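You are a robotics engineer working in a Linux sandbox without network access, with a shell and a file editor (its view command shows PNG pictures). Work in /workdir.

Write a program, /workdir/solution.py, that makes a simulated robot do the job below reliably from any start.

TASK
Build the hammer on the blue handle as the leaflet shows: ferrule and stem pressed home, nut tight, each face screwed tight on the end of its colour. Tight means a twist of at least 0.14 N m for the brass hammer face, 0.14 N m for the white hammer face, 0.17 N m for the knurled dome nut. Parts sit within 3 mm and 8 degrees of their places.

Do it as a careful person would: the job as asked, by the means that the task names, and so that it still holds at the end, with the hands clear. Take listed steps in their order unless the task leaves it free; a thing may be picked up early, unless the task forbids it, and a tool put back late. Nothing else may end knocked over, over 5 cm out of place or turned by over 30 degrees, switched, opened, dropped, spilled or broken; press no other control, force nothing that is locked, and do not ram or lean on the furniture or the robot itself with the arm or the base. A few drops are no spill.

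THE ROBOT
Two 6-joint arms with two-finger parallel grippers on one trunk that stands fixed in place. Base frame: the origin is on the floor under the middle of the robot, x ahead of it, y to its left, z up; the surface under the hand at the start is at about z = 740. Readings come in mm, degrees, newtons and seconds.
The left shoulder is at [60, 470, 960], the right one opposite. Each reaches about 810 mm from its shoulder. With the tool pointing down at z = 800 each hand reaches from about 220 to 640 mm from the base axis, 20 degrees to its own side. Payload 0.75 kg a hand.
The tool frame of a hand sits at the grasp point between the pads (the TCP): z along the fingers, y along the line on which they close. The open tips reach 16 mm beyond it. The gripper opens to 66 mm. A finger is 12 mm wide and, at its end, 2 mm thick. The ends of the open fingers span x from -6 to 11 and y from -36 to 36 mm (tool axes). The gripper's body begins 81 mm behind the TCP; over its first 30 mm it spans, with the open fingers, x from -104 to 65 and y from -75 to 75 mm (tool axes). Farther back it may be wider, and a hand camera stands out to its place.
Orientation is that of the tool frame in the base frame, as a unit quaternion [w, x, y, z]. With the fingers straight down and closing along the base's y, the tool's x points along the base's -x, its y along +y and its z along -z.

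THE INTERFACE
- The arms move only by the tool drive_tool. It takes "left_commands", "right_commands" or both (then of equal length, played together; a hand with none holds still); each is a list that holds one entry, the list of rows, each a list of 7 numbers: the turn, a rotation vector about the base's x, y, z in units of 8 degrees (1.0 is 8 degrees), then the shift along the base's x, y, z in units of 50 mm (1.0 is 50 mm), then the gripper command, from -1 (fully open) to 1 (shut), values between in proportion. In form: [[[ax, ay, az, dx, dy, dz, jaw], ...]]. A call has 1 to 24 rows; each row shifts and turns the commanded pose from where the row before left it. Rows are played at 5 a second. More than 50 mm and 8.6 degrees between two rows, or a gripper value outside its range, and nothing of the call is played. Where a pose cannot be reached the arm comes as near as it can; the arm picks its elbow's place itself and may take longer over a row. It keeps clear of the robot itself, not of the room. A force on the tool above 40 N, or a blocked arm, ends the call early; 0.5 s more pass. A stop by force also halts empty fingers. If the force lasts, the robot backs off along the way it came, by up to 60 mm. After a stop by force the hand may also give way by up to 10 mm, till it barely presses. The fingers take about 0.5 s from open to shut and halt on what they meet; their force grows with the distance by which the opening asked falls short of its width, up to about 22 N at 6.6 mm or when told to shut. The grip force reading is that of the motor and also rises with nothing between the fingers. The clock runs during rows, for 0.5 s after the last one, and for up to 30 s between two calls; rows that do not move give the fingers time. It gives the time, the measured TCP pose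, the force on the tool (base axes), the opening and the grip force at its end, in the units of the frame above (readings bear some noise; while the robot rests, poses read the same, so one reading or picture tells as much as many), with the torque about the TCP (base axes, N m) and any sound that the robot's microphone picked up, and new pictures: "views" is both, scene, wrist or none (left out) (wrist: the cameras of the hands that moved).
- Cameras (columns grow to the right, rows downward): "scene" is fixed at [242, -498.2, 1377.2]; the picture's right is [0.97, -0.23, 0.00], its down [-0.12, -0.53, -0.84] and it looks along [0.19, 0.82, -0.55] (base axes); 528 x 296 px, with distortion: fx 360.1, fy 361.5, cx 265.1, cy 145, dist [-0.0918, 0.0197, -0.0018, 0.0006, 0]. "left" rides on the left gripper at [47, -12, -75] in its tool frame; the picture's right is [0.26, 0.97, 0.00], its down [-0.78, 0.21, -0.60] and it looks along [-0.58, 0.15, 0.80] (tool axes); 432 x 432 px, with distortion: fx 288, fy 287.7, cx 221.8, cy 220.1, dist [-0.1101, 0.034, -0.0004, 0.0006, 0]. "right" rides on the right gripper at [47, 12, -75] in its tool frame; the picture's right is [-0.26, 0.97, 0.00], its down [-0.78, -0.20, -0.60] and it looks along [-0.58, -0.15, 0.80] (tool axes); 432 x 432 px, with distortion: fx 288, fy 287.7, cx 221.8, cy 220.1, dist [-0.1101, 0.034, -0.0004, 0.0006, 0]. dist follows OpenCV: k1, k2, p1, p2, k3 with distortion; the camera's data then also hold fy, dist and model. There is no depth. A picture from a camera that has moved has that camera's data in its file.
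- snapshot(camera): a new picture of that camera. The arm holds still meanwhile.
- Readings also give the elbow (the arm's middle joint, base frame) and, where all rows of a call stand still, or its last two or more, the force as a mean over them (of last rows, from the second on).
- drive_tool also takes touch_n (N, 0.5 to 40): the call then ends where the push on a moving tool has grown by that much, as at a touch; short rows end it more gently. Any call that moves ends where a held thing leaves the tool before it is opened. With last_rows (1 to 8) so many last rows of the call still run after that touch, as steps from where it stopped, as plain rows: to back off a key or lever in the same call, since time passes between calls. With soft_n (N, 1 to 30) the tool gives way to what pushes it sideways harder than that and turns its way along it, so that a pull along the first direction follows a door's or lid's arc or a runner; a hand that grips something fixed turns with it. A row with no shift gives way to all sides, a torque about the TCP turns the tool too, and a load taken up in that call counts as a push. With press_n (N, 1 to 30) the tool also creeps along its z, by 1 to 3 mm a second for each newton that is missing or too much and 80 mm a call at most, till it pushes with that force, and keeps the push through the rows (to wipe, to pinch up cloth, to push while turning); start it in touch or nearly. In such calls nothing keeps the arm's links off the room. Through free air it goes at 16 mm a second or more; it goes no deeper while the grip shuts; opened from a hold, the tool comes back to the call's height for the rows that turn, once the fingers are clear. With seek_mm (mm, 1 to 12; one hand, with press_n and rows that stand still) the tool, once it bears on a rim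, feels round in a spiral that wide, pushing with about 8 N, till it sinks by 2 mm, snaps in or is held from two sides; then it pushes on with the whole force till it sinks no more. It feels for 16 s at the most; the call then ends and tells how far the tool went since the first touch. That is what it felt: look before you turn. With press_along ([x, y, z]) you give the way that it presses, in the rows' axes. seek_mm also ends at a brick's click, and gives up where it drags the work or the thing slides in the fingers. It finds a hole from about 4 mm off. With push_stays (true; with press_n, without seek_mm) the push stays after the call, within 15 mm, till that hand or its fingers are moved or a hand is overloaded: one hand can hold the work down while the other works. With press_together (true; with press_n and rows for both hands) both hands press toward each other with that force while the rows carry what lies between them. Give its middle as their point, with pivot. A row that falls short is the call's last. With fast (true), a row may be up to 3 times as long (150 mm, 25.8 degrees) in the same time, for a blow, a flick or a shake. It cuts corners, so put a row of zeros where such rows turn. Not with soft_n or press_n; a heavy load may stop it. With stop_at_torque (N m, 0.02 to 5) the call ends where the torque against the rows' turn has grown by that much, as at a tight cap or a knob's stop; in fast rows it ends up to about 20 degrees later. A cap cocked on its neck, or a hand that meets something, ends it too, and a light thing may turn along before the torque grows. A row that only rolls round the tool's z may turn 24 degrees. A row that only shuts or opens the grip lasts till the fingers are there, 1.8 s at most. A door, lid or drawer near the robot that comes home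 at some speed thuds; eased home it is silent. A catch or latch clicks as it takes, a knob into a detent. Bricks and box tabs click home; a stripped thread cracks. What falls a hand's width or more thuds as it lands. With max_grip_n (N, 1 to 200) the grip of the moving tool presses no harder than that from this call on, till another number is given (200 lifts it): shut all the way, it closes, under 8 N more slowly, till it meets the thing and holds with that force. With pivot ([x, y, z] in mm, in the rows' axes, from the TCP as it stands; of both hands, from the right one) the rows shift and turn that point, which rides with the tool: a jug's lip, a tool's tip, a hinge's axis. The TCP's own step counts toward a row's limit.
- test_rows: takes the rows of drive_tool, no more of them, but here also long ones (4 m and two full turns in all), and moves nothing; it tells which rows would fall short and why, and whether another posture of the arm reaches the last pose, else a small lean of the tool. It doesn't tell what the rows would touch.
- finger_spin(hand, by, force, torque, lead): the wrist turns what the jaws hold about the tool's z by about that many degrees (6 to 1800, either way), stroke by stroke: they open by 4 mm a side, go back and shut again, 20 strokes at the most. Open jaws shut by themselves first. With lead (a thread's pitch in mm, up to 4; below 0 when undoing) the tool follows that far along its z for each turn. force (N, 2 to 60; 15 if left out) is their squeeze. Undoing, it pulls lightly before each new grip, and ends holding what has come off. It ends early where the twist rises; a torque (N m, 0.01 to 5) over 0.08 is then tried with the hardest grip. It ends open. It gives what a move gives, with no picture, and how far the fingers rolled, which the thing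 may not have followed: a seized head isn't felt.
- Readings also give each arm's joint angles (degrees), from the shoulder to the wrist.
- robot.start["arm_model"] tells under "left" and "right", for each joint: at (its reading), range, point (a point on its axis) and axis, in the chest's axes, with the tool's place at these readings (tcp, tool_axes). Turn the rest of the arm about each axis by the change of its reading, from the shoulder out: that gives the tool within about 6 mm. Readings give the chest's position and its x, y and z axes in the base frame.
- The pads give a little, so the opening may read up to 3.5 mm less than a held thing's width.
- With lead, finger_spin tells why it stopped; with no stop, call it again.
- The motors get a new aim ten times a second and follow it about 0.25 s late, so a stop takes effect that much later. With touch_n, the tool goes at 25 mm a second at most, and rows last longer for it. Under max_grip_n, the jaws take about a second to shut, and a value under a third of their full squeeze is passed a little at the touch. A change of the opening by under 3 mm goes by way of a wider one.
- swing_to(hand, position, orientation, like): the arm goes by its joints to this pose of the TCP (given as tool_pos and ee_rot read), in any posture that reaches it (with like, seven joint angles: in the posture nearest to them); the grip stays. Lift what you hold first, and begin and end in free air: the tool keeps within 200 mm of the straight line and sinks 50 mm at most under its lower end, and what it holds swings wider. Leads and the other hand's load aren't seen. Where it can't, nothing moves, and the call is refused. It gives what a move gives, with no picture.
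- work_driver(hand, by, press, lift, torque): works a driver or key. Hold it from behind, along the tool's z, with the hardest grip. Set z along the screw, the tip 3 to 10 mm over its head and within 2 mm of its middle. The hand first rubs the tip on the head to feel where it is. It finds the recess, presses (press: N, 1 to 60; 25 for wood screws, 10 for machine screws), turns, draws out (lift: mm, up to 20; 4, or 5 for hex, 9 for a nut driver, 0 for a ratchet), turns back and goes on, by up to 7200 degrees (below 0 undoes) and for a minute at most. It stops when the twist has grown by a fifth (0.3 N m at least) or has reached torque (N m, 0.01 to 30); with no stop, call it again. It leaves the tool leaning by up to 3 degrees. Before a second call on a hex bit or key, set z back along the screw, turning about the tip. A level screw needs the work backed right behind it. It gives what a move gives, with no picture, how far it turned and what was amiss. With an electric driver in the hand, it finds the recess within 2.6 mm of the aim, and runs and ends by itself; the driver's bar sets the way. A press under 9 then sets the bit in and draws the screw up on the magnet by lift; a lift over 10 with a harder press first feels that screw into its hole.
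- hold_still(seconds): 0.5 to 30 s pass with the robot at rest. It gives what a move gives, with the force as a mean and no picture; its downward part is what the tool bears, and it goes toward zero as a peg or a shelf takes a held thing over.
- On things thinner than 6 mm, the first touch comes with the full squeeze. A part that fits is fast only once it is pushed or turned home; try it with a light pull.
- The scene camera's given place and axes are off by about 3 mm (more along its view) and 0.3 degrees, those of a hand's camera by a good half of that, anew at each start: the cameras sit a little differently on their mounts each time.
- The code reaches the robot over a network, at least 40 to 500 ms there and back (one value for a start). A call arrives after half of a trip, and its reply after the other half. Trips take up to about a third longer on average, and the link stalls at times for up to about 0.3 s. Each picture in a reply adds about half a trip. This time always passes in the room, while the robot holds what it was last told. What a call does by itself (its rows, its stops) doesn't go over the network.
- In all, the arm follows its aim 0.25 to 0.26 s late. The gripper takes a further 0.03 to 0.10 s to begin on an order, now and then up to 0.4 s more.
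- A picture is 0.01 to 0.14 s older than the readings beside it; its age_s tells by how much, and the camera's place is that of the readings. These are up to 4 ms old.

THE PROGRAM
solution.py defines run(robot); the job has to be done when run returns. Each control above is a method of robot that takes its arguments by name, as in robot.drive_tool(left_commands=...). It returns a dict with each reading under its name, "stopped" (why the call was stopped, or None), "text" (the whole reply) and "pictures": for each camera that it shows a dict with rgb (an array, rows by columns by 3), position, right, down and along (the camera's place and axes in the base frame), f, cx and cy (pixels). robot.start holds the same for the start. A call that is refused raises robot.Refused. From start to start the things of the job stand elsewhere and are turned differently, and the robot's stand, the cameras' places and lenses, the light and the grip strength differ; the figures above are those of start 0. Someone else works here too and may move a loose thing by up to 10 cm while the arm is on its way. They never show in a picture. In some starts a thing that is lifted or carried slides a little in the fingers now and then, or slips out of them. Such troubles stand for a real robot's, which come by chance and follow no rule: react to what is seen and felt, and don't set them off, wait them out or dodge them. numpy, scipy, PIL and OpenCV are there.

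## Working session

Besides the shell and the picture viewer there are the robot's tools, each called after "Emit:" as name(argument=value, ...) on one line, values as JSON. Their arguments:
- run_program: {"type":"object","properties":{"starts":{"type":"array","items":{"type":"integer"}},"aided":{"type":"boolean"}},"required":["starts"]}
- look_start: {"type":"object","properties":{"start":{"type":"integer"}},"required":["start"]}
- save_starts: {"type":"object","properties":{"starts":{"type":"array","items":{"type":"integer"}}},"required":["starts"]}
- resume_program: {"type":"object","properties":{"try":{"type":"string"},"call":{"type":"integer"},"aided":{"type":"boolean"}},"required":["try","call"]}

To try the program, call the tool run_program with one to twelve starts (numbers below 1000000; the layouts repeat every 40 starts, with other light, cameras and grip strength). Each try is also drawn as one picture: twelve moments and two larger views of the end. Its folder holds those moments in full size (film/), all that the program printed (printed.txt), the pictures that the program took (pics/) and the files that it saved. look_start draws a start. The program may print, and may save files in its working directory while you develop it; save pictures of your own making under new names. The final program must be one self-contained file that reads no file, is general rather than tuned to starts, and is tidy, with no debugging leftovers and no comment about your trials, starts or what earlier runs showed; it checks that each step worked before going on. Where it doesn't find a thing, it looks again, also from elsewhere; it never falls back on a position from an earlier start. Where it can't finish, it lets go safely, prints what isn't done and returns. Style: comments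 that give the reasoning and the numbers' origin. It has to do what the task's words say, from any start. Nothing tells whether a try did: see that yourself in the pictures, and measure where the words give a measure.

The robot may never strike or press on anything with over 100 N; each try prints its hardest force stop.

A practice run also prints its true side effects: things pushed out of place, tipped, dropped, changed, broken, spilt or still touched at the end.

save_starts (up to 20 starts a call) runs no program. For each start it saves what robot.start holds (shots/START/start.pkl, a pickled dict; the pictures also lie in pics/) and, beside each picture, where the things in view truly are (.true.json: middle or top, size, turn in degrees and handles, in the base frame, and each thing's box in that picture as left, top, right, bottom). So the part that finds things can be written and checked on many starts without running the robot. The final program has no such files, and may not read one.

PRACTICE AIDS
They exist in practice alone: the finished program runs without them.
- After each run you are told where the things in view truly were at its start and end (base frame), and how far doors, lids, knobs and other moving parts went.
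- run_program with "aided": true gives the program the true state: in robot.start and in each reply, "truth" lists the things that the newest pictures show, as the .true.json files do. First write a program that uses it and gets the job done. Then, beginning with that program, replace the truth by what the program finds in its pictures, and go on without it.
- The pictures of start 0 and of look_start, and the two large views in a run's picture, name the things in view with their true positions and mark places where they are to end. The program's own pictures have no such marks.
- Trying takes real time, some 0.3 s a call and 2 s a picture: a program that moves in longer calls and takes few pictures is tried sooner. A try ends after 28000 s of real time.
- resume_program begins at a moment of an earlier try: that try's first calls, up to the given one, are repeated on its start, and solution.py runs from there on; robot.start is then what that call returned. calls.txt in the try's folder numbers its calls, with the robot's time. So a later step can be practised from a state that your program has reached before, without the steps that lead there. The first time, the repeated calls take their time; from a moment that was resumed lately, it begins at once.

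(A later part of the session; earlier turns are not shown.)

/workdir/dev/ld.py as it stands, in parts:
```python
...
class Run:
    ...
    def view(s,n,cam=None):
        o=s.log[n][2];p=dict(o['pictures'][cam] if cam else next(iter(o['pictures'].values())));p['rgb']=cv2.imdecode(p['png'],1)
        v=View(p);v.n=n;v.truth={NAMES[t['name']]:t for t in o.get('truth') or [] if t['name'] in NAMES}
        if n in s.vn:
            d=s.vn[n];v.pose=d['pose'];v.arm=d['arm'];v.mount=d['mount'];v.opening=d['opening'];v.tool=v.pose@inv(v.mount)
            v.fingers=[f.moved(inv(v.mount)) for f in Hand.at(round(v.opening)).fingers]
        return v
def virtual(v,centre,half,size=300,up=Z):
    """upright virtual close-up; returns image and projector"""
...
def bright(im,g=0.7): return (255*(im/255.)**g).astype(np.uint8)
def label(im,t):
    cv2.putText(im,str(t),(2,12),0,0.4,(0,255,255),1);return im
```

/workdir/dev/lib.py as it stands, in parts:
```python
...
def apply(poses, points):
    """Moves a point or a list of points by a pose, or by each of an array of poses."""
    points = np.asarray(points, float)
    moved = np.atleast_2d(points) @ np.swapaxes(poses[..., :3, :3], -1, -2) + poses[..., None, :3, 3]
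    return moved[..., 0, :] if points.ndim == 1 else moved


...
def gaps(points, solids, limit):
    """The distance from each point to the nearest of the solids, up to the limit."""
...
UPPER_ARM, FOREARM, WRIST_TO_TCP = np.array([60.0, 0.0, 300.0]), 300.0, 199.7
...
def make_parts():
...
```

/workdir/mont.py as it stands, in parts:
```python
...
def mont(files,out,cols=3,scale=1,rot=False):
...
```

```bash
cd /workdir && cat src/d_linkage.py src/e_arm.py src/f_parts.py src/g_cell.py
```

```text
# ---------------------------------------------------------------------------------- kinematics
# Both arms are alike. The link sizes are those of robot.start["arm_model"]; the angles here all
# count counter-clockwise about the link's own z or y, and poses are taken from the shoulder.

UPPER_ARM, FOREARM, WRIST_TO_TCP = np.array([60.0, 0.0, 300.0]), 300.0, 199.7
# The joints' ranges less a margin. The elbow stays short of straight (11), the wrist's bend away
# from 0, where its two rolls swap, and the upper arm does not lean back into the robot's stand.
JOINT_LOW = np.array([-100.0, -14.0, 28.0, -168.0, 14.0, -168.0])
JOINT_HIGH = np.array([100.0, 68.0, 160.0, 168.0, 119.0, 168.0])


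def links(joints):
    """The poses of upper arm, forearm and tool."""
    a = np.moveaxis(np.asarray(joints, float), -1, 0)
    upper = turn(Z, a[0]) @ turn(Y, a[1])
    fore = upper @ shift(UPPER_ARM) @ turn(Y, a[2]) @ turn(Z, a[3])
    return upper, fore, fore @ shift(FOREARM * Z) @ turn(Y, a[4]) @ turn(Z, a[5]) @ shift(WRIST_TO_TCP * Z)


def joints_for(tool):
    """The angles that give this pose with the elbow up; beyond reach the elbow comes out straight."""
    wrist = tool[..., :3, 3] - WRIST_TO_TCP * tool[..., :3, 2]
    length, crank = norm(UPPER_ARM), np.arctan2(UPPER_ARM[0], UPPER_ARM[2])
    bend = np.arccos(np.clip((norm(wrist, axis=-1) ** 2 - length ** 2 - FOREARM ** 2) / (2 * length * FOREARM), -1, 1))
    lean = (np.arctan2(norm(wrist[..., :2], axis=-1), wrist[..., 2])
            - np.arctan2(FOREARM * np.sin(bend), length + FOREARM * np.cos(bend)))
    arm = np.degrees([np.arctan2(wrist[..., 1], wrist[..., 0]), lean - crank, bend + crank])
    rest = turn(Y, -arm[1] - arm[2]) @ turn(Z, -arm[0]) @ tool
    hand = np.degrees([np.arctan2(rest[..., 1, 2], rest[..., 0, 2]), np.arccos(np.clip(rest[..., 2, 2], -1, 1)),
                       np.arctan2(rest[..., 2, 1], -rest[..., 2, 0])])
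    return np.moveaxis(np.r_[arm, hand], 0, -1)


def leeway(joints):
    """How far the joint nearest to its limit is from it."""
    return np.minimum(joints - JOINT_LOW, JOINT_HIGH - joints).min(axis=-1)


class Calibration:
    """Where an arm's tool truly is in the bench frame, learnt from its camera's sightings of the bench.

    The error has 18 parts: a twist of the shoulder, a zero for each joint and a twist of the tool.
    """
    PRIOR = np.diag(np.r_[15, 15, 15, 0.7, 0.7, 2, 1, 1, 1, 4, 4, 4, 1.5, 1.5, 2.5, 0.3, 0.3, 0.3] ** -2.0)
    REST = spread(0.4, 0.08)  # what those parts leave unexplained

    def __init__(self, shoulder):
        self.shoulder = shoulder
        self.error, self.covariance = np.zeros(18), inv(self.PRIOR)
        self.sightings = []

    def links(self, joints, error=None):
        error = self.error if error is None else error
        root = self.shoulder @ twist(error[..., :6])
        upper, fore, tool = links(joints + error[..., 6:12])
        return root @ upper, root @ fore, root @ tool @ twist(error[..., 12:])

    def tool(self, joints, error=None):
        return self.links(joints, error)[2]

    def joints(self, tool):
        root = self.shoulder @ twist(self.error[:6])
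        return joints_for(inv(root) @ tool @ inv(twist(self.error[12:]))) - self.error[6:12]

    def slopes(self, joints):
        """The tool's twist, in its own frame, per unit of each part of the error."""
        nudged = self.tool(joints[..., None, :], self.error + NUDGE * np.eye(18))
        return np.swapaxes(untwist(inv(self.tool(joints))[..., None, :, :] @ nudged), -1, -2) / NUDGE

    def doubt(self, joints):
        """The covariance of the tool's pose."""
        slopes = self.slopes(joints)
        return slopes @ self.covariance @ slopes.T + self.REST

    def add(self, joints, tool, information):
        """Takes in one sighting. One that disagrees with the others loses its weight."""
        self.sightings.append((joints, tool, np.linalg.solve(np.eye(6) + information @ self.REST, information)))
        joints, tools, information = map(np.array, zip(*self.sightings))
        for tolerance in (1e4, 100, 15, 15):
            miss, slopes = untwist(inv(self.tool(joints)) @ tools), self.slopes(joints)
            surprise = np.einsum("ni,nij,nj->n", miss, information, miss)
            weighted = information @ slopes / (1 + surprise / tolerance)[:, None, None]
            self.covariance = inv(np.einsum("nij,nik->jk", slopes, weighted) + self.PRIOR)
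            self.error = self.error + self.covariance @ (np.einsum("ni,nij->j", miss, weighted) - self.PRIOR @ self.error)
# ---------------------------------------------------------------------------------------- arms

WIDE_OPEN = 66


class Arm:
    """One arm with its gripper and camera. Poses given to it are true ones, in the bench frame."""
    # By how much each joint's command leads it when it comes to rest from a falling and from a
    # rising move. Friction and weight cause this; the arm refines the numbers with every move.
    LEAD = np.array([[-0.25, -1.8, -0.9, -0.15, -0.2, -0.3], [0.25, -0.5, -0.4, 0.15, 0.2, 0.3]])
    FOREARM_POINTS, LINK_RADIUS = np.outer(np.linspace(0, FOREARM, 9), Z), 45
    UPPER_SOLID = Solid.box((-45, 105), (-50, 50), (0, 345))
    FORE_SOLID = Solid.box((-45, 45), (-45, 45), (-30, FOREARM + 30))
    TRAVEL_GAP = 25
    STIFFNESS = np.array([43, 265, 227, 10, 37, 10])  # N m per radian, from force readings against leads

    def __init__(self, cell, name, shoulder):
        self.cell, self.name, self.shoulder = cell, name, shoulder
        self.calibration = Calibration(inv(cell.bench) @ shoulder)
        self.command, self.lead, self.rising = self.joints, self.LEAD.copy(), np.zeros(6, int)
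        self.jaw = -1.0
        self.mount = inv(self.read_pose) @ View(cell.reply["pictures"][name]).pose
        self.views = deque(maxlen=12)
        self.held, self.grip = None, None  # the part in the hand, and its pose in the tool frame

    # Readings

    def reading(self, key):
        return np.array(self.cell.reply[f"{self.name}_{key}"])

    @property
    def read_pose(self):
        return pose(Rotation.from_quat(np.roll(self.reading("ee_rot"), -1)).as_matrix(), self.reading("tool_pos"))

    @property
    def joints(self):
        return joints_for(inv(self.shoulder) @ self.read_pose)

    @property
    def tool(self):
        return self.calibration.tool(self.joints)

    @property
    def opening(self):
        return float(self.reading("gripper_width"))

    @property
    def other(self):
        return next(arm for arm in self.cell.arms if arm is not self)

    # Room to move

    def solids(self, joints=None):
        upper, fore, tool = self.calibration.links(self.joints if joints is None else joints)
        load = [solid.moved(self.grip) for solid in self.held.solids] if self.held else []
        return ([solid.moved(tool) for solid in Hand.at(round(self.opening)).solids + load]
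                + [self.UPPER_SOLID.moved(upper), self.FORE_SOLID.moved(fore)])

    def clearance(self, joints, solids, opening=None, load=()):
        """The least gap between the solids and forearm, hand or load (points in the tool frame)."""
        _, fore, tool = self.calibration.links(joints)
        points, berth = Hand.at(round(self.opening if opening is None else opening)).skin
        points, berth = np.vstack([points, *load]), np.r_[berth, np.zeros(len(load))]
        hand = gaps(apply(tool, points), solids, self.TRAVEL_GAP + 6) - berth
        arm = gaps(apply(fore, self.FOREARM_POINTS), solids, self.TRAVEL_GAP + self.LINK_RADIUS + 1) - self.LINK_RADIUS
        return np.minimum(hand.min(axis=-1), arm.min(axis=-1))

    def route(self, goal):
        """Joint postures that lead to the goal clear of everything; less clear only near the two ends."""
        start, solids = self.joints, self.cell.solids() + self.other.solids()
        load = apply(self.grip, self.held.skin) if self.held else ()
        ends = np.array([start, goal])
        end_gaps = self.clearance(ends, solids, load=load)

        def is_free(a, b, widening):
            path = np.linspace(a, b, int(sweep(a, b) / 20) + 3)
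            needed = np.min(end_gaps - 2 + widening * sweep(path[:, None], ends), axis=1).clip(None, self.TRAVEL_GAP)
            return all(np.all(self.clearance(path[k::3], solids, load=load) >= needed[k::3]) for k in range(3))

        if is_free(start, goal, 0.15):
            return [goal]
        random, tools = np.random.default_rng(0), self.calibration.tool(ends)
        steps = shift(np.outer([30, 70, 120, 190], Z))[:, None]
        away = self.calibration.joints(np.r_[steps @ tools, tools @ inv(steps)])
        about = start + random.random((100, 1)) * (goal - start) + random.normal((0, -15, 0, 0, 0, 0), 18, (100, 6))
        stops = np.r_[away.reshape(-1, 6), about].clip(JOINT_LOW, JOINT_HIGH)
        stops = np.r_[ends, stops[self.clearance(stops, solids, load=load) >= min(*end_gaps, self.TRAVEL_GAP)]]
        for widening in (0.15, 0.02):
            chain = shortest_chain(sweep(stops[:, None], stops) + 40, lambda i, j: is_free(stops[i], stops[j], widening))
            if chain:
                return list(stops[chain[1:]])
        raise Trouble(f"the {self.name} arm finds no free way")

    # Motion

    def play(self, commands, rest=0, **options):
        """Sends commanded postures as rows, then that many rows of rest. Gives the last reply."""
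        commands = np.array([self.command, *commands])
        poses = links(commands)[2]
        turns = untwist(poses[1:] @ inv(poses[:-1]))[:, 3:] / 8
        rows = np.r_[np.c_[turns, np.diff(poses[:, :3, 3], axis=0) / 50], np.zeros((rest, 6))]
        rows = np.diff((np.cumsum(rows, axis=0) / 2).round(3) * 2, axis=0, prepend=0)
        rows = np.c_[rows, np.full(len(rows), self.jaw)]
        self.command = commands[-1]
        for some in np.array_split(rows, (len(rows) - 1) // 24 + 1):
            reply = self.cell.call("drive_tool", **{f"{self.name}_commands": [some.tolist()]}, **options)
            if reply["stopped"]:
                self.command = self.joints
                break
        return reply

    def follow(self, postures, mm=40.0, degrees=7.0, rest=3, free=True, **options):
        """Moves through joint postures at that much a row, with each joint's command leading it."""
        start, commands, command = self.joints, [], self.command
        path = paced(np.array([start, *postures]), mm, degrees)
        extreme, moving = start, np.zeros(6, bool)
        for joints in path:
            moves = abs(joints - extreme) > 0.08
            self.rising = np.where(moves, joints > extreme, self.rising)
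            extreme, moving = np.where(moves, joints, extreme), moving | moves
            wanted = np.where(moving, joints + self.lead[self.rising, range(6)], command)
            commands += list(paced(np.array([command, wanted]), 48, 8.3))
            command = wanted
        reply = self.play(commands, rest, **options)
        if free and not reply["stopped"]:
            self.learn_lead(start)
        return reply

    def learn_lead(self, start):
        side, now = (self.rising, range(6)), self.joints
        surplus = (self.command - now).clip(self.LEAD[0] - 0.8, self.LEAD[1] + 0.8) - self.lead[side]
        # A joint that stuck tells only that it needs at least this lead.
        surplus[(abs(now - start) < 0.06) & ((surplus > 0) != self.rising)] = 0
        surplus /= 2  # the motors' aims scatter by a third of a degree
        self.lead[side] += surplus
        # After a long move it is the weight that has changed, which shifts both leads alike.
        self.lead[1 - self.rising, range(6)] += surplus * min(sweep(start, now) / 60, 1)
        band = np.diff(self.lead, axis=0)[0].clip(*np.outer((0.4, 2), np.diff(self.LEAD, axis=0)))
        self.lead[1 - self.rising, range(6)] = self.lead[side] - (2 * self.rising - 1) * band

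    def travel(self, goal):
        """Goes to a pose or a posture by a free way."""
        goal = self.calibration.joints(goal) if np.ndim(goal) == 2 else np.asarray(goal, float)
        reply = self.follow(self.route(goal), rest=4)
        if reply["stopped"]:
            raise Trouble(f"the {self.name} arm was stopped on its way: {reply['stopped']}")

    def glide(self, goal, mm=10.0, **options):
        """Goes to a pose on the straight way."""
        return self.follow(self.calibration.joints(between(self.tool, goal, np.linspace(0.1, 1, 10))), mm, 4, **options)

    def aim(self, command):
        """Sets the commanded posture outright. Rows only add to it, and each with a millimetre's scatter."""
        goal = self.shoulder @ links(command)[2]
        self.cell.call("swing_to", hand=self.name, position=goal[:3, 3].tolist(),
                       orientation=np.roll(Rotation.from_matrix(goal[:3, :3]).as_quat(), 1).tolist(),
                       like=self.reading("joint angles").tolist())
        self.command = command

    def place(self, point, line):
        """Where a point of the tool is in a pose's frame, and its shift there for a degree of each joint."""
        here, *moved = apply(inv(line) @ self.calibration.tool(self.joints + np.eye(7, 6, -1) / 10), point)
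        return here, 10 * (moved - here).T

    def bend(self, point, line):
        """The turn of the wrist that brings the point onto the pose's z axis; the wrist sticks least."""
        here, slopes = self.place(point, line)
        return np.r_[0, 0, 0, np.linalg.lstsq(slopes[:2, 3:5], -here[:2], rcond=0.2)[0].clip(-1.5, 1.5), 0]

    def centre(self, point, line, within, tries=4):
        for _ in range(tries):
            if norm(self.place(point, line)[0][:2]) > within:
                self.play([self.command + 0.8 * self.bend(point, line)], rest=1)

    def stroke(self, point, line):
        """The joints' turns that take the point 1 mm down the pose's z axis: by the shoulder alone where it can."""
        slopes = self.place(point, line)[1]
        if angle(slopes[:, 1], -Z) < 12:
            return np.eye(6)[1] / -slopes[2, 1]
        return self.calibration.joints(shift(-line[:3, 2]) @ self.tool) - self.joints

    def advance(self, point, line, level):
        """A short move along the pose's z axis, till the point would be at that level."""
        way = self.place(point, line)[0][2] - level
        self.follow([self.joints + way * self.stroke(point, line)], 5, free=False)

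    def peck(self, point, line, way):
        """Draws back that far, corrects the aim while clear, and comes on again."""
        back = -way * self.stroke(point, line)
        back += np.sign(back) * (abs(back) > 0.1) * np.diff(self.lead, axis=0)[0]
        bend = 0.7 * self.bend(point, line)
        self.play(self.command + np.outer([0.5, 1, 1, 1, 1, 0.45, 0.2, 0], back) + np.outer([0, 0, 0, 1, 1, 1, 1, 1], bend), 2)

    def push(self, point, line, newtons):
        """Presses down the pose's z axis. Each joint is wound up by its share, so the tool keeps its lean."""
        torques = -newtons * np.degrees(self.place(point, line)[1][2]) / 1000
        wind = np.degrees(torques / self.STIFFNESS)
        goal = self.joints + wind + self.lead.mean(axis=0) + np.diff(self.lead, axis=0)[0] * wind.clip(-0.5, 0.5)
        return self.play(np.linspace(self.command, goal, 5)[1:], rest=2)

    def open(self, width):
        self.jaw = 1 - 2 * min(width, WIDE_OPEN) / WIDE_OPEN
        self.play([self.command], rest=2)

    # Sight

    def snapshot(self):
        view = View(self.cell.call("snapshot", camera=self.name)["pictures"][self.name])
        view.joints, view.pose, view.screens = self.joints, self.tool @ self.mount, self.other.solids()
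        view.fingers = [finger.moved(inv(self.mount)) for finger in Hand.at(round(self.opening)).fingers]
        self.views.append(view)
        return view

    def look(self):
        """A picture, which also refines the calibration."""
        view = self.snapshot()
        self.sight_bench(view)
        return view

    def sight_bench(self, view):
        tool, doubt = self.calibration.tool(view.joints), self.calibration.doubt(view.joints)
        view.pose, reaches = tool @ self.mount, (4, 2, 2)
        slack = np.sqrt(np.trace(doubt[3:, 3:]) + np.trace(doubt[:3, :3]) / 25)  # 5 mm look like a degree
        if slack > 0.5:
            span = min(3 * slack, 10)
            pans = np.arange(-span, span, 0.75)
            view.pose = best_camera(view, view.pose @ turn(grid(pans, pans, pans[::2])), 3)
            tool, doubt, reaches = view.pose @ inv(self.mount), spread(2 * span, span / 2), (10, 7, 4, 2, 2)
        fit = Fit(Bench, np.eye(4), [view], 9 * doubt, reaches, tool, self.cell.part_solids())
        if fit.count * fit.support > 15 and fit.support > 0.45:
            self.calibration.add(view.joints, inv(fit.pose) @ tool, fit.information)
        for earlier in self.views:
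            earlier.pose = self.calibration.tool(earlier.joints) @ self.mount
        return fit

    def find_mount(self, views):
        """Finds the camera's true place on the hand by the open fingers, which are in every picture."""
        hand, bare = Hand.at(WIDE_OPEN), [copy(view) for view in views]
        for view in bare:
            view.pose, view.screens, view.fingers = self.mount, [], []
        fit = Fit(hand, np.eye(4), bare, spread(3, 0.3), (14, 8, 4, 2, 2), self.mount)
        self.mount = inv(fit.pose) @ self.mount
        for view in views:
            view.fingers = [finger.moved(inv(self.mount)) for finger in hand.fingers]
        return fit


def sweep(a, b):
    """About how far the hand's farthest-moving point goes between two postures."""
    return norm((a - b) * (9, 9, 7, 3.5, 3.5, 2), axis=-1)  # mm for each degree of each joint


def shortest_chain(lengths, is_free):
    """The stops from 0 to 1: the shortest chain is tried, and a blocked leg struck out, till one is free."""
    known_free = set()
    for _ in range(400):
        before, chain = dijkstra(lengths, indices=0, return_predecessors=True)[1], [1]
        while chain[0] > 0:
            chain.insert(0, before[chain[0]])
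        if chain[0] < 0:
            break
        for leg in zip(chain, chain[1:]):
            if leg not in known_free and not is_free(*leg):
                lengths[leg] = lengths[leg[::-1]] = 0
                break
            known_free.add(leg)
        else:
            return chain
    return None


def paced(postures, mm, degrees):
    """Postures along a path, the first left out, with at most that much tool motion between them."""
    dense = np.concatenate([np.linspace(a, b, int(sweep(a, b) / 15) + 2) for a, b in zip(postures, postures[1:])])
    tools = links(dense)[2]
    steps = untwist(inv(tools[:-1]) @ tools[1:])
    rows = np.r_[0, np.cumsum(np.maximum(norm(steps[:, :3], axis=1) / mm, norm(steps[:, 3:], axis=1) / degrees))]
    marks = np.linspace(0, rows[-1], int(rows[-1]) + 2)[1:]
    return np.stack([np.interp(marks, rows, column) for column in dense.T], axis=1)
# --------------------------------------------------------------------------------------- parts

class Part:
    """A part of the hammer: its shape, the ways to hold it, and where it is (None while unknown)."""

    def __init__(self, name, shape, holds, solids=None):
        """Each hold is the height on the part and the distance beyond the TCP at which the pads meet it."""
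        self.name, self.shape, self.holds = name, shape, holds
        self.solids = solids or [Solid.cylinder(shape.radius, (0, shape.length))]
        self.skin = np.concatenate([solid.skin(8) for solid in self.solids])
        self.pose = None


def make_parts():
    stem = [Solid.cylinder(7, (0, 30)), Solid.cylinder(13.5, (30, 33)), Solid.cylinder(5, (33, 104))]
    head = [Solid.box((-14, 14), (-25, 25), (0, 26)), Solid.box((-4, 4), (-32, 32), (9, 17))]
    return [Part("ferrule", FERRULE, [(7.5, 11)]),
            Part("stem", STEM, [(43, 11)], stem),
            Part("sleeve", SLEEVE, [(22, 8)]),
            Part("head", Head, [(13, 7)], head),
            Part("nut", NUT, [(7.5, 11)]),
            Part("brass face", BRASS_FACE, [(8.7, 10.5)]),
            Part("white face", WHITE_FACE, [(8.7, 10.5)])]
# ---------------------------------------------------------------------------------------- cell

class Cell:
    """The robot, and all that is known of what stands round it."""
    # Upper arm upright, forearm level and turned a little inward, hand down: high and out of the way.
    PARK = {"left": (-15, 0, 85, 0, 80, 0), "right": (15, 0, 85, 0, 80, 0)}

    def __init__(self, robot):
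        self.robot, self.reply = robot, robot.start
        self.parts = []
        self.bench = find_bench(View(robot.start["pictures"]["scene"]), 740).pose
        chest = np.array(robot.start["chest position"])
        self.arms = [Arm(self, name, shift(chest + robot.start["arm_model"][name]["point"][1]))
                     for name in ("left", "right")]
        deck = Solid.box((-300, 190), (-650, 650), (700, 838)).moved(inv(self.bench))  # carries the arms
        self.furniture = [deck, *Bench.solids]

    def call(self, control, **arguments):
        reply = getattr(self.robot, control)(**arguments)
        self.reply = {**self.reply, **reply}
        return reply

    def part_solids(self, but=()):
        return [solid.moved(part.pose) for part in self.parts
                if part.pose is not None and part not in but for solid in part.solids]

    def solids(self, but=()):
        return self.furniture + self.part_solids([*but, *[arm.held for arm in self.arms]])
```

```bash
cd /workdir && cat dev/harness.py dev/xc.py dev/x3.py dev/x4.py dev/ld.py build.py sq.py; ls runs
```

```text
import pickle, time, traceback, zlib
np.set_printoptions(precision=2,suppress=True,linewidth=220)
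NAMES={'hammer ferrule':'ferrule','steel hammer stem':'stem','copper neck sleeve':'sleeve','black hammer head':'head','knurled dome nut':'nut','brass hammer face':'brass face','white hammer face':'white face','drilled hammer handle':'handle','steel holding block':'block'}
def extra(o):
    return ' | '.join(l for l in o['text'].split('\n') if l and not l.startswith(('left_','right_','chest','time_s','left joints','right joints','stops so far')))
class Log:
    def __init__(s,robot):
        s.r=robot;s.start=robot.start;s.Refused=robot.Refused;s.log=[('start',{},robot.start)];s.truth={};s.notes=[];s.see(robot.start);s.f=open('dbg.txt','w');s.t0=time.time()
    def see(s,o):
        for t in o.get('truth') or []:
            if t['name'] in NAMES: s.truth[NAMES[t['name']]]=dict(t,n=len(s.log)-1)
    def __getattr__(s,n):
        def f(**k):
            o=getattr(s.r,n)(**k);s.log.append((n,k,o));s.see(o)
            e=extra(o)
            if e and n!='snapshot': dbg('   call',n,{a:b for a,b in k.items() if not isinstance(b,list)},'stopped=',o.get('stopped'),e)
            return o
        return f
    def save(s):
        for n,k,o in s.log:
            for p in (o.get('pictures') or {}).values():
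                if 'rgb' in p: p['png']=cv2.imencode('.png',np.asarray(p.pop('rgb')))[1]
        pickle.dump((s.log,s.notes),open('log.pkl','wb'))
def dbg(*a):
    print(f'[{len(LOG.log)-1}]',*a,file=LOG.f,flush=True)
def note(kind,**k): LOG.notes.append(dict(k,kind=kind,n=len(LOG.log)-1))
_snap=Arm.snapshot
def snap(self):
    v=_snap(self);v.n=len(LOG.log)-1;note('view',arm=self.name,pose=v.pose,mount=self.mount,opening=self.opening,of=v.n);return v
Arm.snapshot=snap
_sight=Arm.sight_bench
def sight(self,view):
    before=self.calibration.tool(view.joints);n0=len(self.calibration.sightings)
    fit=_sight(self,view)
    dbg('   sight',self.name,view.n,'n',fit.count,'sup %.2f'%fit.support,'used',len(self.calibration.sightings)-n0,'chg',untwist(inv(before)@self.calibration.tool(view.joints)))
    for v in self.views: note('view',arm=self.name,pose=v.pose,mount=self.mount,of=v.n)
    return fit
Arm.sight_bench=sight
_run=globals().get('run')
def run(robot):
    global LOG
    LOG=Log(robot)
    try: globals().get('main',_run)(LOG)
    except Exception: dbg(traceback.format_exc());print(traceback.format_exc().splitlines()[-1])
    finally:
        print('calls',len(LOG.log),'real %.0f cpu %.0f'%(time.time()-LOG.t0,time.process_time()));LOG.save()
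def cam_poses(arm,target,dist,elev,azims,rolls=np.arange(-180,180,20)):
    out=[]
    for a in azims:
        d=np.array([np.cos(np.radians(a))*np.cos(np.radians(elev)),np.sin(np.radians(a))*np.cos(np.radians(elev)),np.sin(np.radians(elev))])
        out.append(frame(target+dist*d,-d)@turn(Z,rolls))
    return np.concatenate(out)
def pickview(arm,cams,gap=15):
    q=arm.calibration.joints(cams@inv(arm.mount));q=q[leeway(q)>3]
    if not len(q): return None
    q=q[arm.clearance(q,arm.cell.solids()+arm.other.solids())>gap]
    if not len(q): return None
    return q[sweep(q,arm.joints).argmin()]
def calibrate(cell):
    for a in cell.arms: a.aim(a.joints+a.lead.mean(0))
    for a in cell.arms[::-1]: a.travel(cell.PARK[a.name])
    for a,s in zip(cell.arms,(1,-1)):
        vs=[]
        for t,d,e,az,r in [((-20,90*s,0),400,75,130*s,0),((-20,60*s,0),350,60,150*s,60),((-30,0,0),380,70,100*s,-60),((-40,100*s,0),300,88,100*s,100)]:
            q=a.calibration.joints(cam_poses(a,np.array(t),d,e,[az-20,az,az+20])@inv(a.mount));q=q[leeway(q)>3]
            q=q[a.clearance(q,cell.solids())>24] if len(q) else q
            if not len(q): dbg('no view');continue
            a.travel(q[abs(q[:,5]-r).argmin()]);vs.append(a.snapshot())
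        m0=a.mount;f=a.find_mount(vs);dbg('mount',f.support,untwist(inv(m0)@a.mount))
        for v in vs: a.sight_bench(v)
        dbg(a.calibration.error)
        a.travel(cell.PARK[a.name])

def truth(name):
    t=LOG.truth[name];H=np.array(LOG.truth['handle']['centre'])*[1,1,0]+[0,0,754]
    return t['centre']-H
def tr(name):
    t=LOG.truth[name];return f"TRUTH {name} {truth(name)} tilt {t['tilt']} yaw {t['yaw']} @{t['n']} "+str({k:v for k,v in t.items() if k not in('name','centre','size','yaw','tilt','foot_top_z','box','n')})
def setup(robot):
    global cell
    cell=Cell(robot);calibrate(cell);cell.parts=make_parts()
    for p in cell.parts: fromtruth(p)
    return cell
def fromtruth(p):
    t=LOG.truth[p.name];p.pose=shift(truth(p.name))@turn(X,180*((p.name=='white face')!=(t['tilt']>150)))@shift(-Z*p.shape.length/2)
def st(a,t=''):
    s=f"{t} {a.name} w {a.opening} F {a.reading('ft_force')} T {a.reading('torque')}"
    if a.held is not None: P=a.tool@a.grip;s+=f" part {P[:3,3]} ax {np.degrees(P[:3,2])}"
    else: s+=f" tool {a.tool[:3,3]}"
    dbg(s)
def grip_of(part,phi,cx=3,k=0):
    h,d=part.holds[k];return shift([cx,0,d])@turn(Y,180+phi)@shift(-h*Z)
def choose(arm,tools,opening,but=(),backs=(0,20,45),back=None,near=1):
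    path=np.array([tools@shift(-b*Z) if back is None else shift(b*back)@tools for b in backs]);q=arm.calibration.joints(path)
    ok=np.flatnonzero(leeway(q).min(0)>1)
    if not len(ok): raise Trouble('no reach')
    c=arm.clearance(q[:,ok],[s for s in arm.cell.solids(but) if s not in(Bench.table,Bench.mat,Bench.board)+((Bench.neck,Bench.handle) if back is not None else ())],opening).min(0)
    i=(np.minimum(c,10)+0.05*np.minimum(leeway(q).min(0)[ok],30)-near*0.003*sweep(q[0,ok],arm.joints)).argmax();dbg('choose gap',c[i],q[0,ok[i]])
    return tools[ok[i]]
def inhand(a):
    v=a.look();T=a.tool;h,d=a.held.holds[0]
    f=Fit(a.held.shape,T@a.grip,[v],spread((2,0.4,2),(3,6,2 if a.held.name=='head' else 0.1)),(8,5,3,2,2),pivot=T@shift(apply(a.grip,h*Z)))
    if f.support>0.6: a.grip=inv(T)@f.pose
    dbg('inhand',f.move,f.count,round(f.support,2),'centre',apply(f.pose,Z*a.held.shape.length/2),'tilt %.1f'%angle(f.pose[:3,2],Z),tr(a.held.name));note('fit',name=a.held.name,pose=f.pose,views=[v.n]);return v
def pick(a,p,phi=0,cx=3,psis=np.arange(0,360,15),up=45):
    fromtruth(p);g=grip_of(p,phi,cx);w=2*p.shape.radius+18 if p.name!='stem' else 36
    for k in range(3):
        T=choose(a,p.pose@turn(Z,psis)@inv(g),w,[p]);rel=inv(p.pose)@T
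        a.jaw=1-w/33;a.travel(T@shift(-up*Z));v=a.look();old=p.pose;fromtruth(p)
        if norm(old-p.pose)<2:break
    f=Fit(p.shape,p.pose,[v],spread((2,2,0.5),(0.1,0.1,5 if p.name=='head' else .01)),(8,4,2,2));p.pose=f.pose;dbg('seen',p.name,f.move,f.support)
    T=p.pose@rel;a.glide(T@shift(-22*Z));a.centre(0*Z,T,1.5);a.glide(T@shift(-3*Z),5);a.glide(T);a.centre(0*Z,T,0.8,3);dbg('miss',untwist(inv(T)@a.tool))
    a.open(0);a.held,a.grip=p,inv(a.tool)@p.pose;a.grip[1,3]-=apply(a.grip,p.holds[0][0]*Z)[1];st(a,'shut')
    a.glide(shift(50*Z)@a.tool);inhand(a);st(a,'lifted')
def hover(a,seat,gap,psis=np.arange(0,360,15)):
    p=a.held;T=choose(a,seat@turn(Z,psis)@inv(a.grip),a.opening+10,a.cell.parts,(0,gap,gap+20),seat[:3,2]);S=T@a.grip
    a.travel(S@shift((gap+20)*Z)@inv(a.grip));inhand(a)
    a.glide(S@shift((gap+1)*Z)@inv(a.grip),5);a.centre(a.grip[:3,3],S,1,2);st(a,'hover');return S
def press(a,n,along,rest=6,**k):
    d=inv(a.calibration.shoulder)[:3,:3]@along
    a.play([a.command],rest=rest,press_n=n,press_along=list(d),**k);st(a,f'press {n}')
def sync(a): a.aim(a.joints+a.lead.mean(0));st(a,'sync')
def release(a,up=45):
    p=a.held;p.pose=a.tool@a.grip;a.open(a.opening+16);a.held=None;st(a,'open');a.glide(a.tool@shift(-up*Z));v=a.look();dbg(tr(p.name));note('fit',name=p.name,pose=p.pose,views=[v.n])

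def insert(a,S,ledges,force=0):
    pt=a.grip[:3,3];rng=np.random.default_rng(0);W=shift(S[:3,3]) if S[2,2]>.9 else S
    for l in ledges:
        if a.place(pt,W)[0][2]>l+8: a.glide(S@shift((l+3)*Z)@inv(a.grip),5,free=False)
        a.advance(pt,W,l-6)
        for k in range(25):
            h=a.place(pt,W)[0];dbg('peck',a.held.name,k,h-l*Z,a.reading('ft_force')[2])
            if h[2]<l-2: break
            a.peck(pt,W@shift([*rng.normal(0,min(k*0.15,1.2),2),0]),10)
        else: raise Trouble('no way in')
    if a.place(pt,W)[0][2]>9: a.glide(S@shift(3*Z)@inv(a.grip),5,free=False)
    a.advance(pt,W,-4);st(a,'seat')
    for f in force or []: a.push(pt,W,f);st(a,f'push {f}')
    a.push(pt,W,0);st(a,'eased')

def checkpoint(cell):
    d=dict(bench=cell.bench,parts=[p.pose for p in cell.parts],truth=LOG.truth,arms=[{**{k:v for k,v in a.__dict__.items() if k not in('cell','calibration','views','held')},'cal':a.calibration.__dict__,'held':a.held.name if a.held else None} for a in cell.arms])
    n=len(LOG.log)-1;pickle.dump(d,open(f'ck{n}.pkl','wb'));dbg('checkpoint',n)
def restore(robot):
    global cell
    import base64;d=pickle.loads(base64.b64decode(CK));cell=object.__new__(Cell);cell.robot,cell.reply,cell.bench,cell.parts=robot,robot.start,d['bench'],make_parts();cell.arms=[]
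    LOG.truth={**d['truth'],**LOG.truth}
    for p,P in zip(cell.parts,d['parts']): p.pose=P
    cell.furniture=[Solid.box((-300, 190), (-650, 650), (700, 838)).moved(inv(cell.bench)),*Bench.solids]
    for s in d['arms']:
        a=object.__new__(Arm);a.__dict__.update(s);a.cell=cell;a.calibration=object.__new__(Calibration);a.calibration.__dict__.update(s['cal']);a.views=deque(maxlen=12);a.held=next((p for p in cell.parts if p.name==s['held']),None);cell.arms.append(a)
    return cell
def trial(a,S):
    pt=a.grip[:3,3];W=shift(S[:3,3])
    for f in(2,0,4,0,6,0,8,0,12,0,18,0,4,0): a.push(pt,W,f);dbg('push',f,a.place(pt,W)[0],a.reading('ft_force')[2])
def main(robot):
    cell=setup(robot);L,R=cell.arms;fe,stem,sl,head,nut,br,wh=cell.parts
    pick(L,fe);S=hover(L,shift(141.5*Z),16);insert(L,S,[12]);checkpoint(cell);trial(L,S);release(L)
    pick(L,stem,up=80);S=hover(L,shift(123.6*Z),34);insert(L,S,[30]);trial(L,S);release(L,90)
    pick(L,sl);insert(L,hover(L,shift(156.7*Z),75),[71,57]);release(L,80);checkpoint(cell)
    try: pick(L,head,20,psis=[90,270])
    except Trouble: pick(L,head,-20,psis=[90,270])
    insert(L,hover(L,shift(190.7*Z),41,[0]),[37,23]);release(L);checkpoint(cell)
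    pick(L,nut,cx=0.5);S=hover(L,shift(216.7*Z),16);checkpoint(cell)
    pt=L.grip[:3,3];W=shift(227.6*Z);L.advance(pt,W,-6);rng=np.random.default_rng(0)
    for k in range(14):
        dbg('peck',L.place(pt,W)[0],L.reading('ft_force')[2]);L.peck(pt,W@shift([*rng.normal(0,1.3,2),0]),10)
    checkpoint(cell);inhand(L)
def main(robot):
    cell=Cell(robot);L,R=cell.arms
    for a in cell.arms: a.aim(a.joints+a.lead.mean(0))
    R.travel(cell.PARK['right'])
    L.travel([-45,26,62,-2,92,10])
    c0=L.joints+L.lead.mean(0);L.aim(c0);q0=L.reading('joint angles');T0=L.read_pose;rad=turn(Z,-45)[:3,:3]
    def show(t):
        T=L.read_pose;dbg(t,'dc',(L.command-c0)[3:5],'dq',(L.reading('joint angles')-q0)[[0,1,3,4,5,6]]*[-1,1,1,-1,1,-1],'rtz',((T[:3,3]-T0[:3,3])@rad).round(1),'F',(L.reading('ft_force')@rad).round())
    e6=np.eye(6)[5]
    for wig in (0,3):
      for j,step,n in((4,0.06,7),(3,0.06,7)):
        e=np.eye(6)[j]*step
        for k in [*range(1,n+1),*range(n-1,-5,-1)]: c=c0+k*e;L.play([c,c+wig*e6,c],rest=1);show(f'w{wig} J{j+1}')
    for k in range(8): L.play([c0-2.2]*4+[c0-2.2+2.2*j/4 for j in range(5)]+[c0+3*e6,c0],rest=2);show('rep')
import sys; sys.path.insert(0,'/workdir/dev')
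from lib import *
import pickle,glob
from mont import mont
np.set_printoptions(precision=2,suppress=True,linewidth=220)
NAMES={'hammer ferrule':'ferrule','steel hammer stem':'stem','copper neck sleeve':'sleeve','black hammer head':'head','knurled dome nut':'nut','brass hammer face':'brass face','white hammer face':'white face','drilled hammer handle':'handle','steel holding block':'block'}
class Run:
    def __init__(s,name):
        s.name=name;s.log,s.notes=pickle.load(open(f'/workdir/runs/{name}/log.pkl','rb'))
        s.vn={}
        for n in s.notes:
            if n['kind']=='view': s.vn[n['of']]={**s.vn.get(n['of'],{}),**n}
    def view(s,n,cam=None):
        o=s.log[n][2];p=dict(o['pictures'][cam] if cam else next(iter(o['pictures'].values())));p['rgb']=cv2.imdecode(p['png'],1)
        v=View(p);v.n=n;v.truth={NAMES[t['name']]:t for t in o.get('truth') or [] if t['name'] in NAMES}
        if n in s.vn:
            d=s.vn[n];v.pose=d['pose'];v.arm=d['arm'];v.mount=d['mount'];v.opening=d['opening'];v.tool=v.pose@inv(v.mount)
            v.fingers=[f.moved(inv(v.mount)) for f in Hand.at(round(v.opening)).fingers]
        return v
def virtual(v,centre,half,size=300,up=Z):
    """upright virtual close-up; returns image and projector"""
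    F=frame(v.eye,centre-v.eye,np.cross(centre-v.eye,up)+1e-6);d=norm(centre-v.eye)
    g=(np.arange(size)+.5)/size*2*half-half;xx,yy=np.meshgrid(g,g)
    px=v.project(apply(F,np.stack([xx,yy,0*xx+d],-1).reshape(-1,3))).reshape(size,size,2).astype(np.float32)
    im=cv2.remap(v.rgb,px[...,0],px[...,1],cv2.INTER_CUBIC)[...,::-1].copy()
    def pr(P):
        c=apply(inv(F),P);return (c[...,:2]/c[...,2:]*d+half)/(2*half)*size-.5
    return im,pr
def dots(im,px,col=(0,255,0)):
    for u,w in np.rint(px).astype(int):
        if 0<=u<im.shape[1] and 0<=w<im.shape[0]: im[w,u]=col
    return im
def bright(im,g=0.7): return (255*(im/255.)**g).astype(np.uint8)
def label(im,t):
    cv2.putText(im,str(t),(2,12),0,0.4,(0,255,255),1);return im
import sys,glob
parts=[open(f).read().strip('\n') for f in sorted(glob.glob('/workdir/src/*.py'))]
lib='\n\n\n'.join(parts)+'\n'
open('/workdir/dev/lib.py','w').write(lib)
if len(sys.argv)>1 and sys.argv[1]=='lib': sys.exit()
import base64
extra=''.join('\n\n'+(open(f).read() if f.endswith('.py') else 'CK=%r'%base64.b64encode(open(f,'rb').read())) for f in (['/workdir/dev/harness.py']+sys.argv[1:] if len(sys.argv)>1 else []))
compile(lib+extra,'solution.py','exec')
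open('/workdir/solution.py','w').write(lib+extra)
import re,sys
for l in open(sys.argv[1] if '/' in sys.argv[1] else f'runs/{sys.argv[1]}/dbg.txt'):
    if 'sight' in l and len(sys.argv)<3: continue
    l=re.sub(r' @\d+ \{\}| T \[[^]]*\]|call drive_tool \{\} stopped= None','',l)
    l=re.sub(r'-?\d+\.\d\d+',lambda m:m[0] if abs(float(m[0]))<1 else '%.1f'%float(m[0]),l)
    print(re.sub(r' +',' ',l).replace('[ ','[').replace(' ]',']').replace('-0. ','0 ').replace('. ',' ').replace('.]',']').strip()[:420])
003_start0
004_start0
005_start0
005_start13
005_start15
005_start2
006_start2
007_start0
008_start0
009_start0
010_start0
011_start0
012_start0
012_start19
012_start27
013_start21
013_start6
014_start21
014_start3
015_start21
016_start21
017_start21
018_start21
018_start6
019_start13
019_start21
019_start6
020_start21
020_start61
```

```bash
cd /workdir && python3 sq.py 020_start21 | tail -75 | cut -c1-220; echo; head -5 runs/020_start21/calls.txt; sed -n '138,143p' runs/020_start21/calls.txt | cut -c1-200; ls runs/020_start21
```

```text
[93] push 0 [-1.7 -1.0 -1.0] -2.1
[94] push 4 [-1.3 -1.2 -1.1] 5.0
[95] push 0 [-1.8 -0.66 -0.79] -4.1
[96] open left w 24.6 F [-1 1.4 -1.8] tool [-1.8 -3.7 175.3]
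[98] TRUTH stem [0 0 175] tilt 0 yaw -89.0
[98] choose gap 26.0 [-30.8 12.7 136.2 -3.1 30.1 30.0]
[100] seen sleeve [-1.4 1.5 1.8 0.08 0.07 -0] 0.561703051285963
[103] miss [-0.77 -0.09 -0.26 -0.21 -0.23 0.13]
[104] shut left w 16.7 F [-3.7 -0.2 3.6] part [-86.8 218.3 1.8] ax [0.07 -0.08 57.3]
[106] inhand [-0.69 0.52 -0.57 0.02 2.7 -0] 108 0.23 centre [-85.7 216.7 70.6] tilt 2.6 TRUTH sleeve [-85 216 63] tilt 0 yaw 120.0
[106] lifted left w 17.8 F [-1.3 -1.2 -5.8] part [-86.3 216.8 53.1] ax [0.08 0.13 57.3]
[106] choose gap 26.0 [-47.7 27.0 74.8 -3.1 76.9 88.2]
[109] inhand [0.83 0.22 -0.93 3.0 4.7 -0] 109 0.32 centre [-1.6 1.4 264.3] tilt 5.9 TRUTH sleeve [-1 0 256] tilt 1 yaw 45.0
[110] hover left w 17.8 F [10.2 -11.9 2.6] part [-0.6 0.73 229.0] ax [0.47 -0.54 57.3]
[111] peck sleeve 0 [-0.09 0.75 -7.8] 2.6
[112] peck sleeve 0 [0.01 1.3 -6.8] 0.3
[114] seat left w 17.8 F [-3.8 3.1 15.5] part [2.6 -1.4 163.6] ax [-0.18 0.34 57.3]
[115] eased left w 17.8 F [-6.1 7.8 -2.7] part [1.7 -0.21 163.9] ax [-0.02 -0.09 57.3]
[116] open left w 33.7 F [-2.2 0.7 0.1] tool [-0.05 -3.6 194.0]
[118] TRUTH sleeve [0 1 174] tilt 0 yaw 45.0
[118] checkpoint 118
[118] choose gap -30.3 [-48.8 56.1 55.1 -18.8 53.1 49.5]
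[120] seen head [0.43 -0.13 -0.15 0.26 -0.02 0.44] 0.6954376909131378
[122] the left forearm leant on something, up to 7 N
[123] the left forearm leant on something, up to 14 N
[124] the left forearm leant on something, up to 14 N
[125] the left forearm leant on something, up to 15 N
[126] the left forearm leant on something, up to 14 N
[126] miss [-1.7 0.23 -11.6 0.34 0.64 0.82]
[127] the left forearm leant on something, up to 14 N
[127] shut left w 27.8 F [-5.7 7.7 8.6] part [42.1 -135.1 7.8] ax [-0.01 -0.26 57.3]
[128] the left forearm leant on something, up to 10 N
[129] inhand [0.21 0.11 -1.3 0.46 1.3 0.63] 238 0.61 centre [36.4 -128.8 57.4] tilt 3.5 TRUTH head [36 -129 56] tilt 92 yaw 127.0
[129] lifted left w 27.8 F [1.5 0.4 -8.8] part [36.1 -128.1 44.4] ax [1.4 -3.2 57.2]
[129] choose gap 26.0 [-41.1 16.2 87.4 -20.1 62.3 55.9]
[131] inhand [1.0 -0.25 0.05 -0.13 -1.9 0.46] 236 0.55 centre [-0.99 4.5 265.2] tilt 1.6 TRUTH head [-1 4 262] tilt 90 yaw -83.0
[132] hover left w 27.8 F [0.8 -0.7 2.4] part [-0.08 0.47 227.5] ax [0.69 -0.77 57.3]
[133] peck head 0 [-0.84 -0.37 -10.3] 2.2
[134] peck head 0 [-2.1 0.51 -7.8] -1.0
[136] seat left w 27.8 F [-5.5 4 9.1] part [0.23 -1.8 195.0] ax [0.06 0.77 57.3]
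[137] eased left w 27.8 F [-1.1 1.8 -3.4] part [-0.12 -1.3 195.2] ax [0.04 0.59 57.3]
[138] open left w 43.8 F [-3.1 2 -3.6] tool [-1.1 0.48 226.3]
[140] TRUTH head [0 0 204] tilt 90 yaw 107.0
[140] checkpoint 140
[140] choose gap -19.4 [-41.9 53.7 59.6 -3.3 65.5 109]
[142] seen nut [0.12 -0.08 0.13 0.01 0 -0] 0.7226362489831248
[147] the left forearm leant on something, up to 7 N
[148] the left forearm leant on something, up to 16 N
[149] the left forearm leant on something, up to 17 N
[149] miss [-2.4 2.1 -5.6 0.37 1.6 1.4]
[150] the left forearm leant on something, up to 16 N
[150] shut left w 22.9 F [-9.6 7.2 7.8] part [83.4 -13.8 0.16] ax [0 -0.01 57.3]
[151] the left forearm leant on something, up to 13 N
[152] inhand [-0.14 0.33 0.78 -2.1 6.2 -0.01] 57 0.44 centre [86.7 -9.5 54.7] tilt 6.5 TRUTH nut [92 -6 56] tilt 1 yaw -26.0
[152] lifted left w 22.9 F [0.5 -0.7 -5.7] part [86.8 -9.1 46.5] ax [0.1 -0.17 57.3]
[152] choose gap 26.0 [-48.0 25.6 66.5 -0.78 85.8 134.2]
[154] inhand [-0.37 0.48 3.4 -1.8 9.8 -0.03] 62 0.42 centre [-1.2 -3.7 258.4] tilt 10.2 TRUTH nut [6 -3 262] tilt 1 yaw -52.0
[157] hover left w 22.7 F [6.1 -8.2 0.3] part [-0.4 0.94 233.5] ax [0.31 0.19 57.3]
[157] checkpoint 157
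[158] peck [-0.44 1.4 -1.2] 4.7
[159] peck [0.42 -0.59 -3.5] 4.6
[160] peck [0.48 0 -4.0] 5.9
[161] peck [0.15 1.3 -3.9] 3.0
[162] peck [1.5 0.04 -3.9] 6.3
[163] peck [0.02 0.07 -3.6] 5.7
[164] peck [-0.89 -0.2 -3.4] 5.0
[165] peck [-2.3 0.66 -3.5] 3.3
[166] peck [-1.6 -1.2 -3.6] 3.7
[167] peck [-1.3 -0.9 -3.5] 4.5
[168] peck [0.43 1.4 -4.0] 4.0
[169] peck [-0.06 1.4 -4.8] 2.8
[170] peck [-1 1.8 -4.8] 2.2
[171] peck [0.82 0.71 -5.8] 2.2
[172] checkpoint 172
[173] inhand [2.0 -0.43 -2.2 -3.7 2.7 0.03] 58 0.44 centre [2.2 -0.88 233.9] tilt 4.0 TRUTH nut [6 -1 234] tilt 26 yaw -51.0

1 2.0 s swing_to
2 3.0 s swing_to
3 6.7 s drive_tool
4 9.1 s drive_tool
5 12.1 s drive_tool
138 290.9 s drive_tool
139 293.3 s drive_tool
140 293.6 s snapshot
141 298.2 s drive_tool
142 298.4 s snapshot
143 300.5 s drive_tool
calls.txt
ck118.pkl
ck140.pkl
ck157.pkl
ck172.pkl
ck46.pkl
dbg.txt
film
film.png
log.pkl
pics
printed.txt
solution.py
```

```bash
cd /workdir
rm -f v/*.png; cat > t.py <<'E'
from dev.ld import *
SH={p.name:p.shape for p in make_parts()}
ims=[]
for rn in ('020_start21','020_start61'):
    r=Run(rn)
    for n in r.notes:
        if n['kind']=='fit' and n['name'] in('nut','sleeve'):
            v=r.view(n['views'][0]);sh=SH[n['name']];P=n['pose']
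            im,pr=virtual(v,apply(P,Z*sh.length/2),28,300)
            ims.append(label(bright(im),f"{rn} {n['views'][0]}"))
    for k in (100,142):
        pass
mont(ims,'v/a.png',5,1,0)
E
python3 t.py
```

```text
(no output)
```

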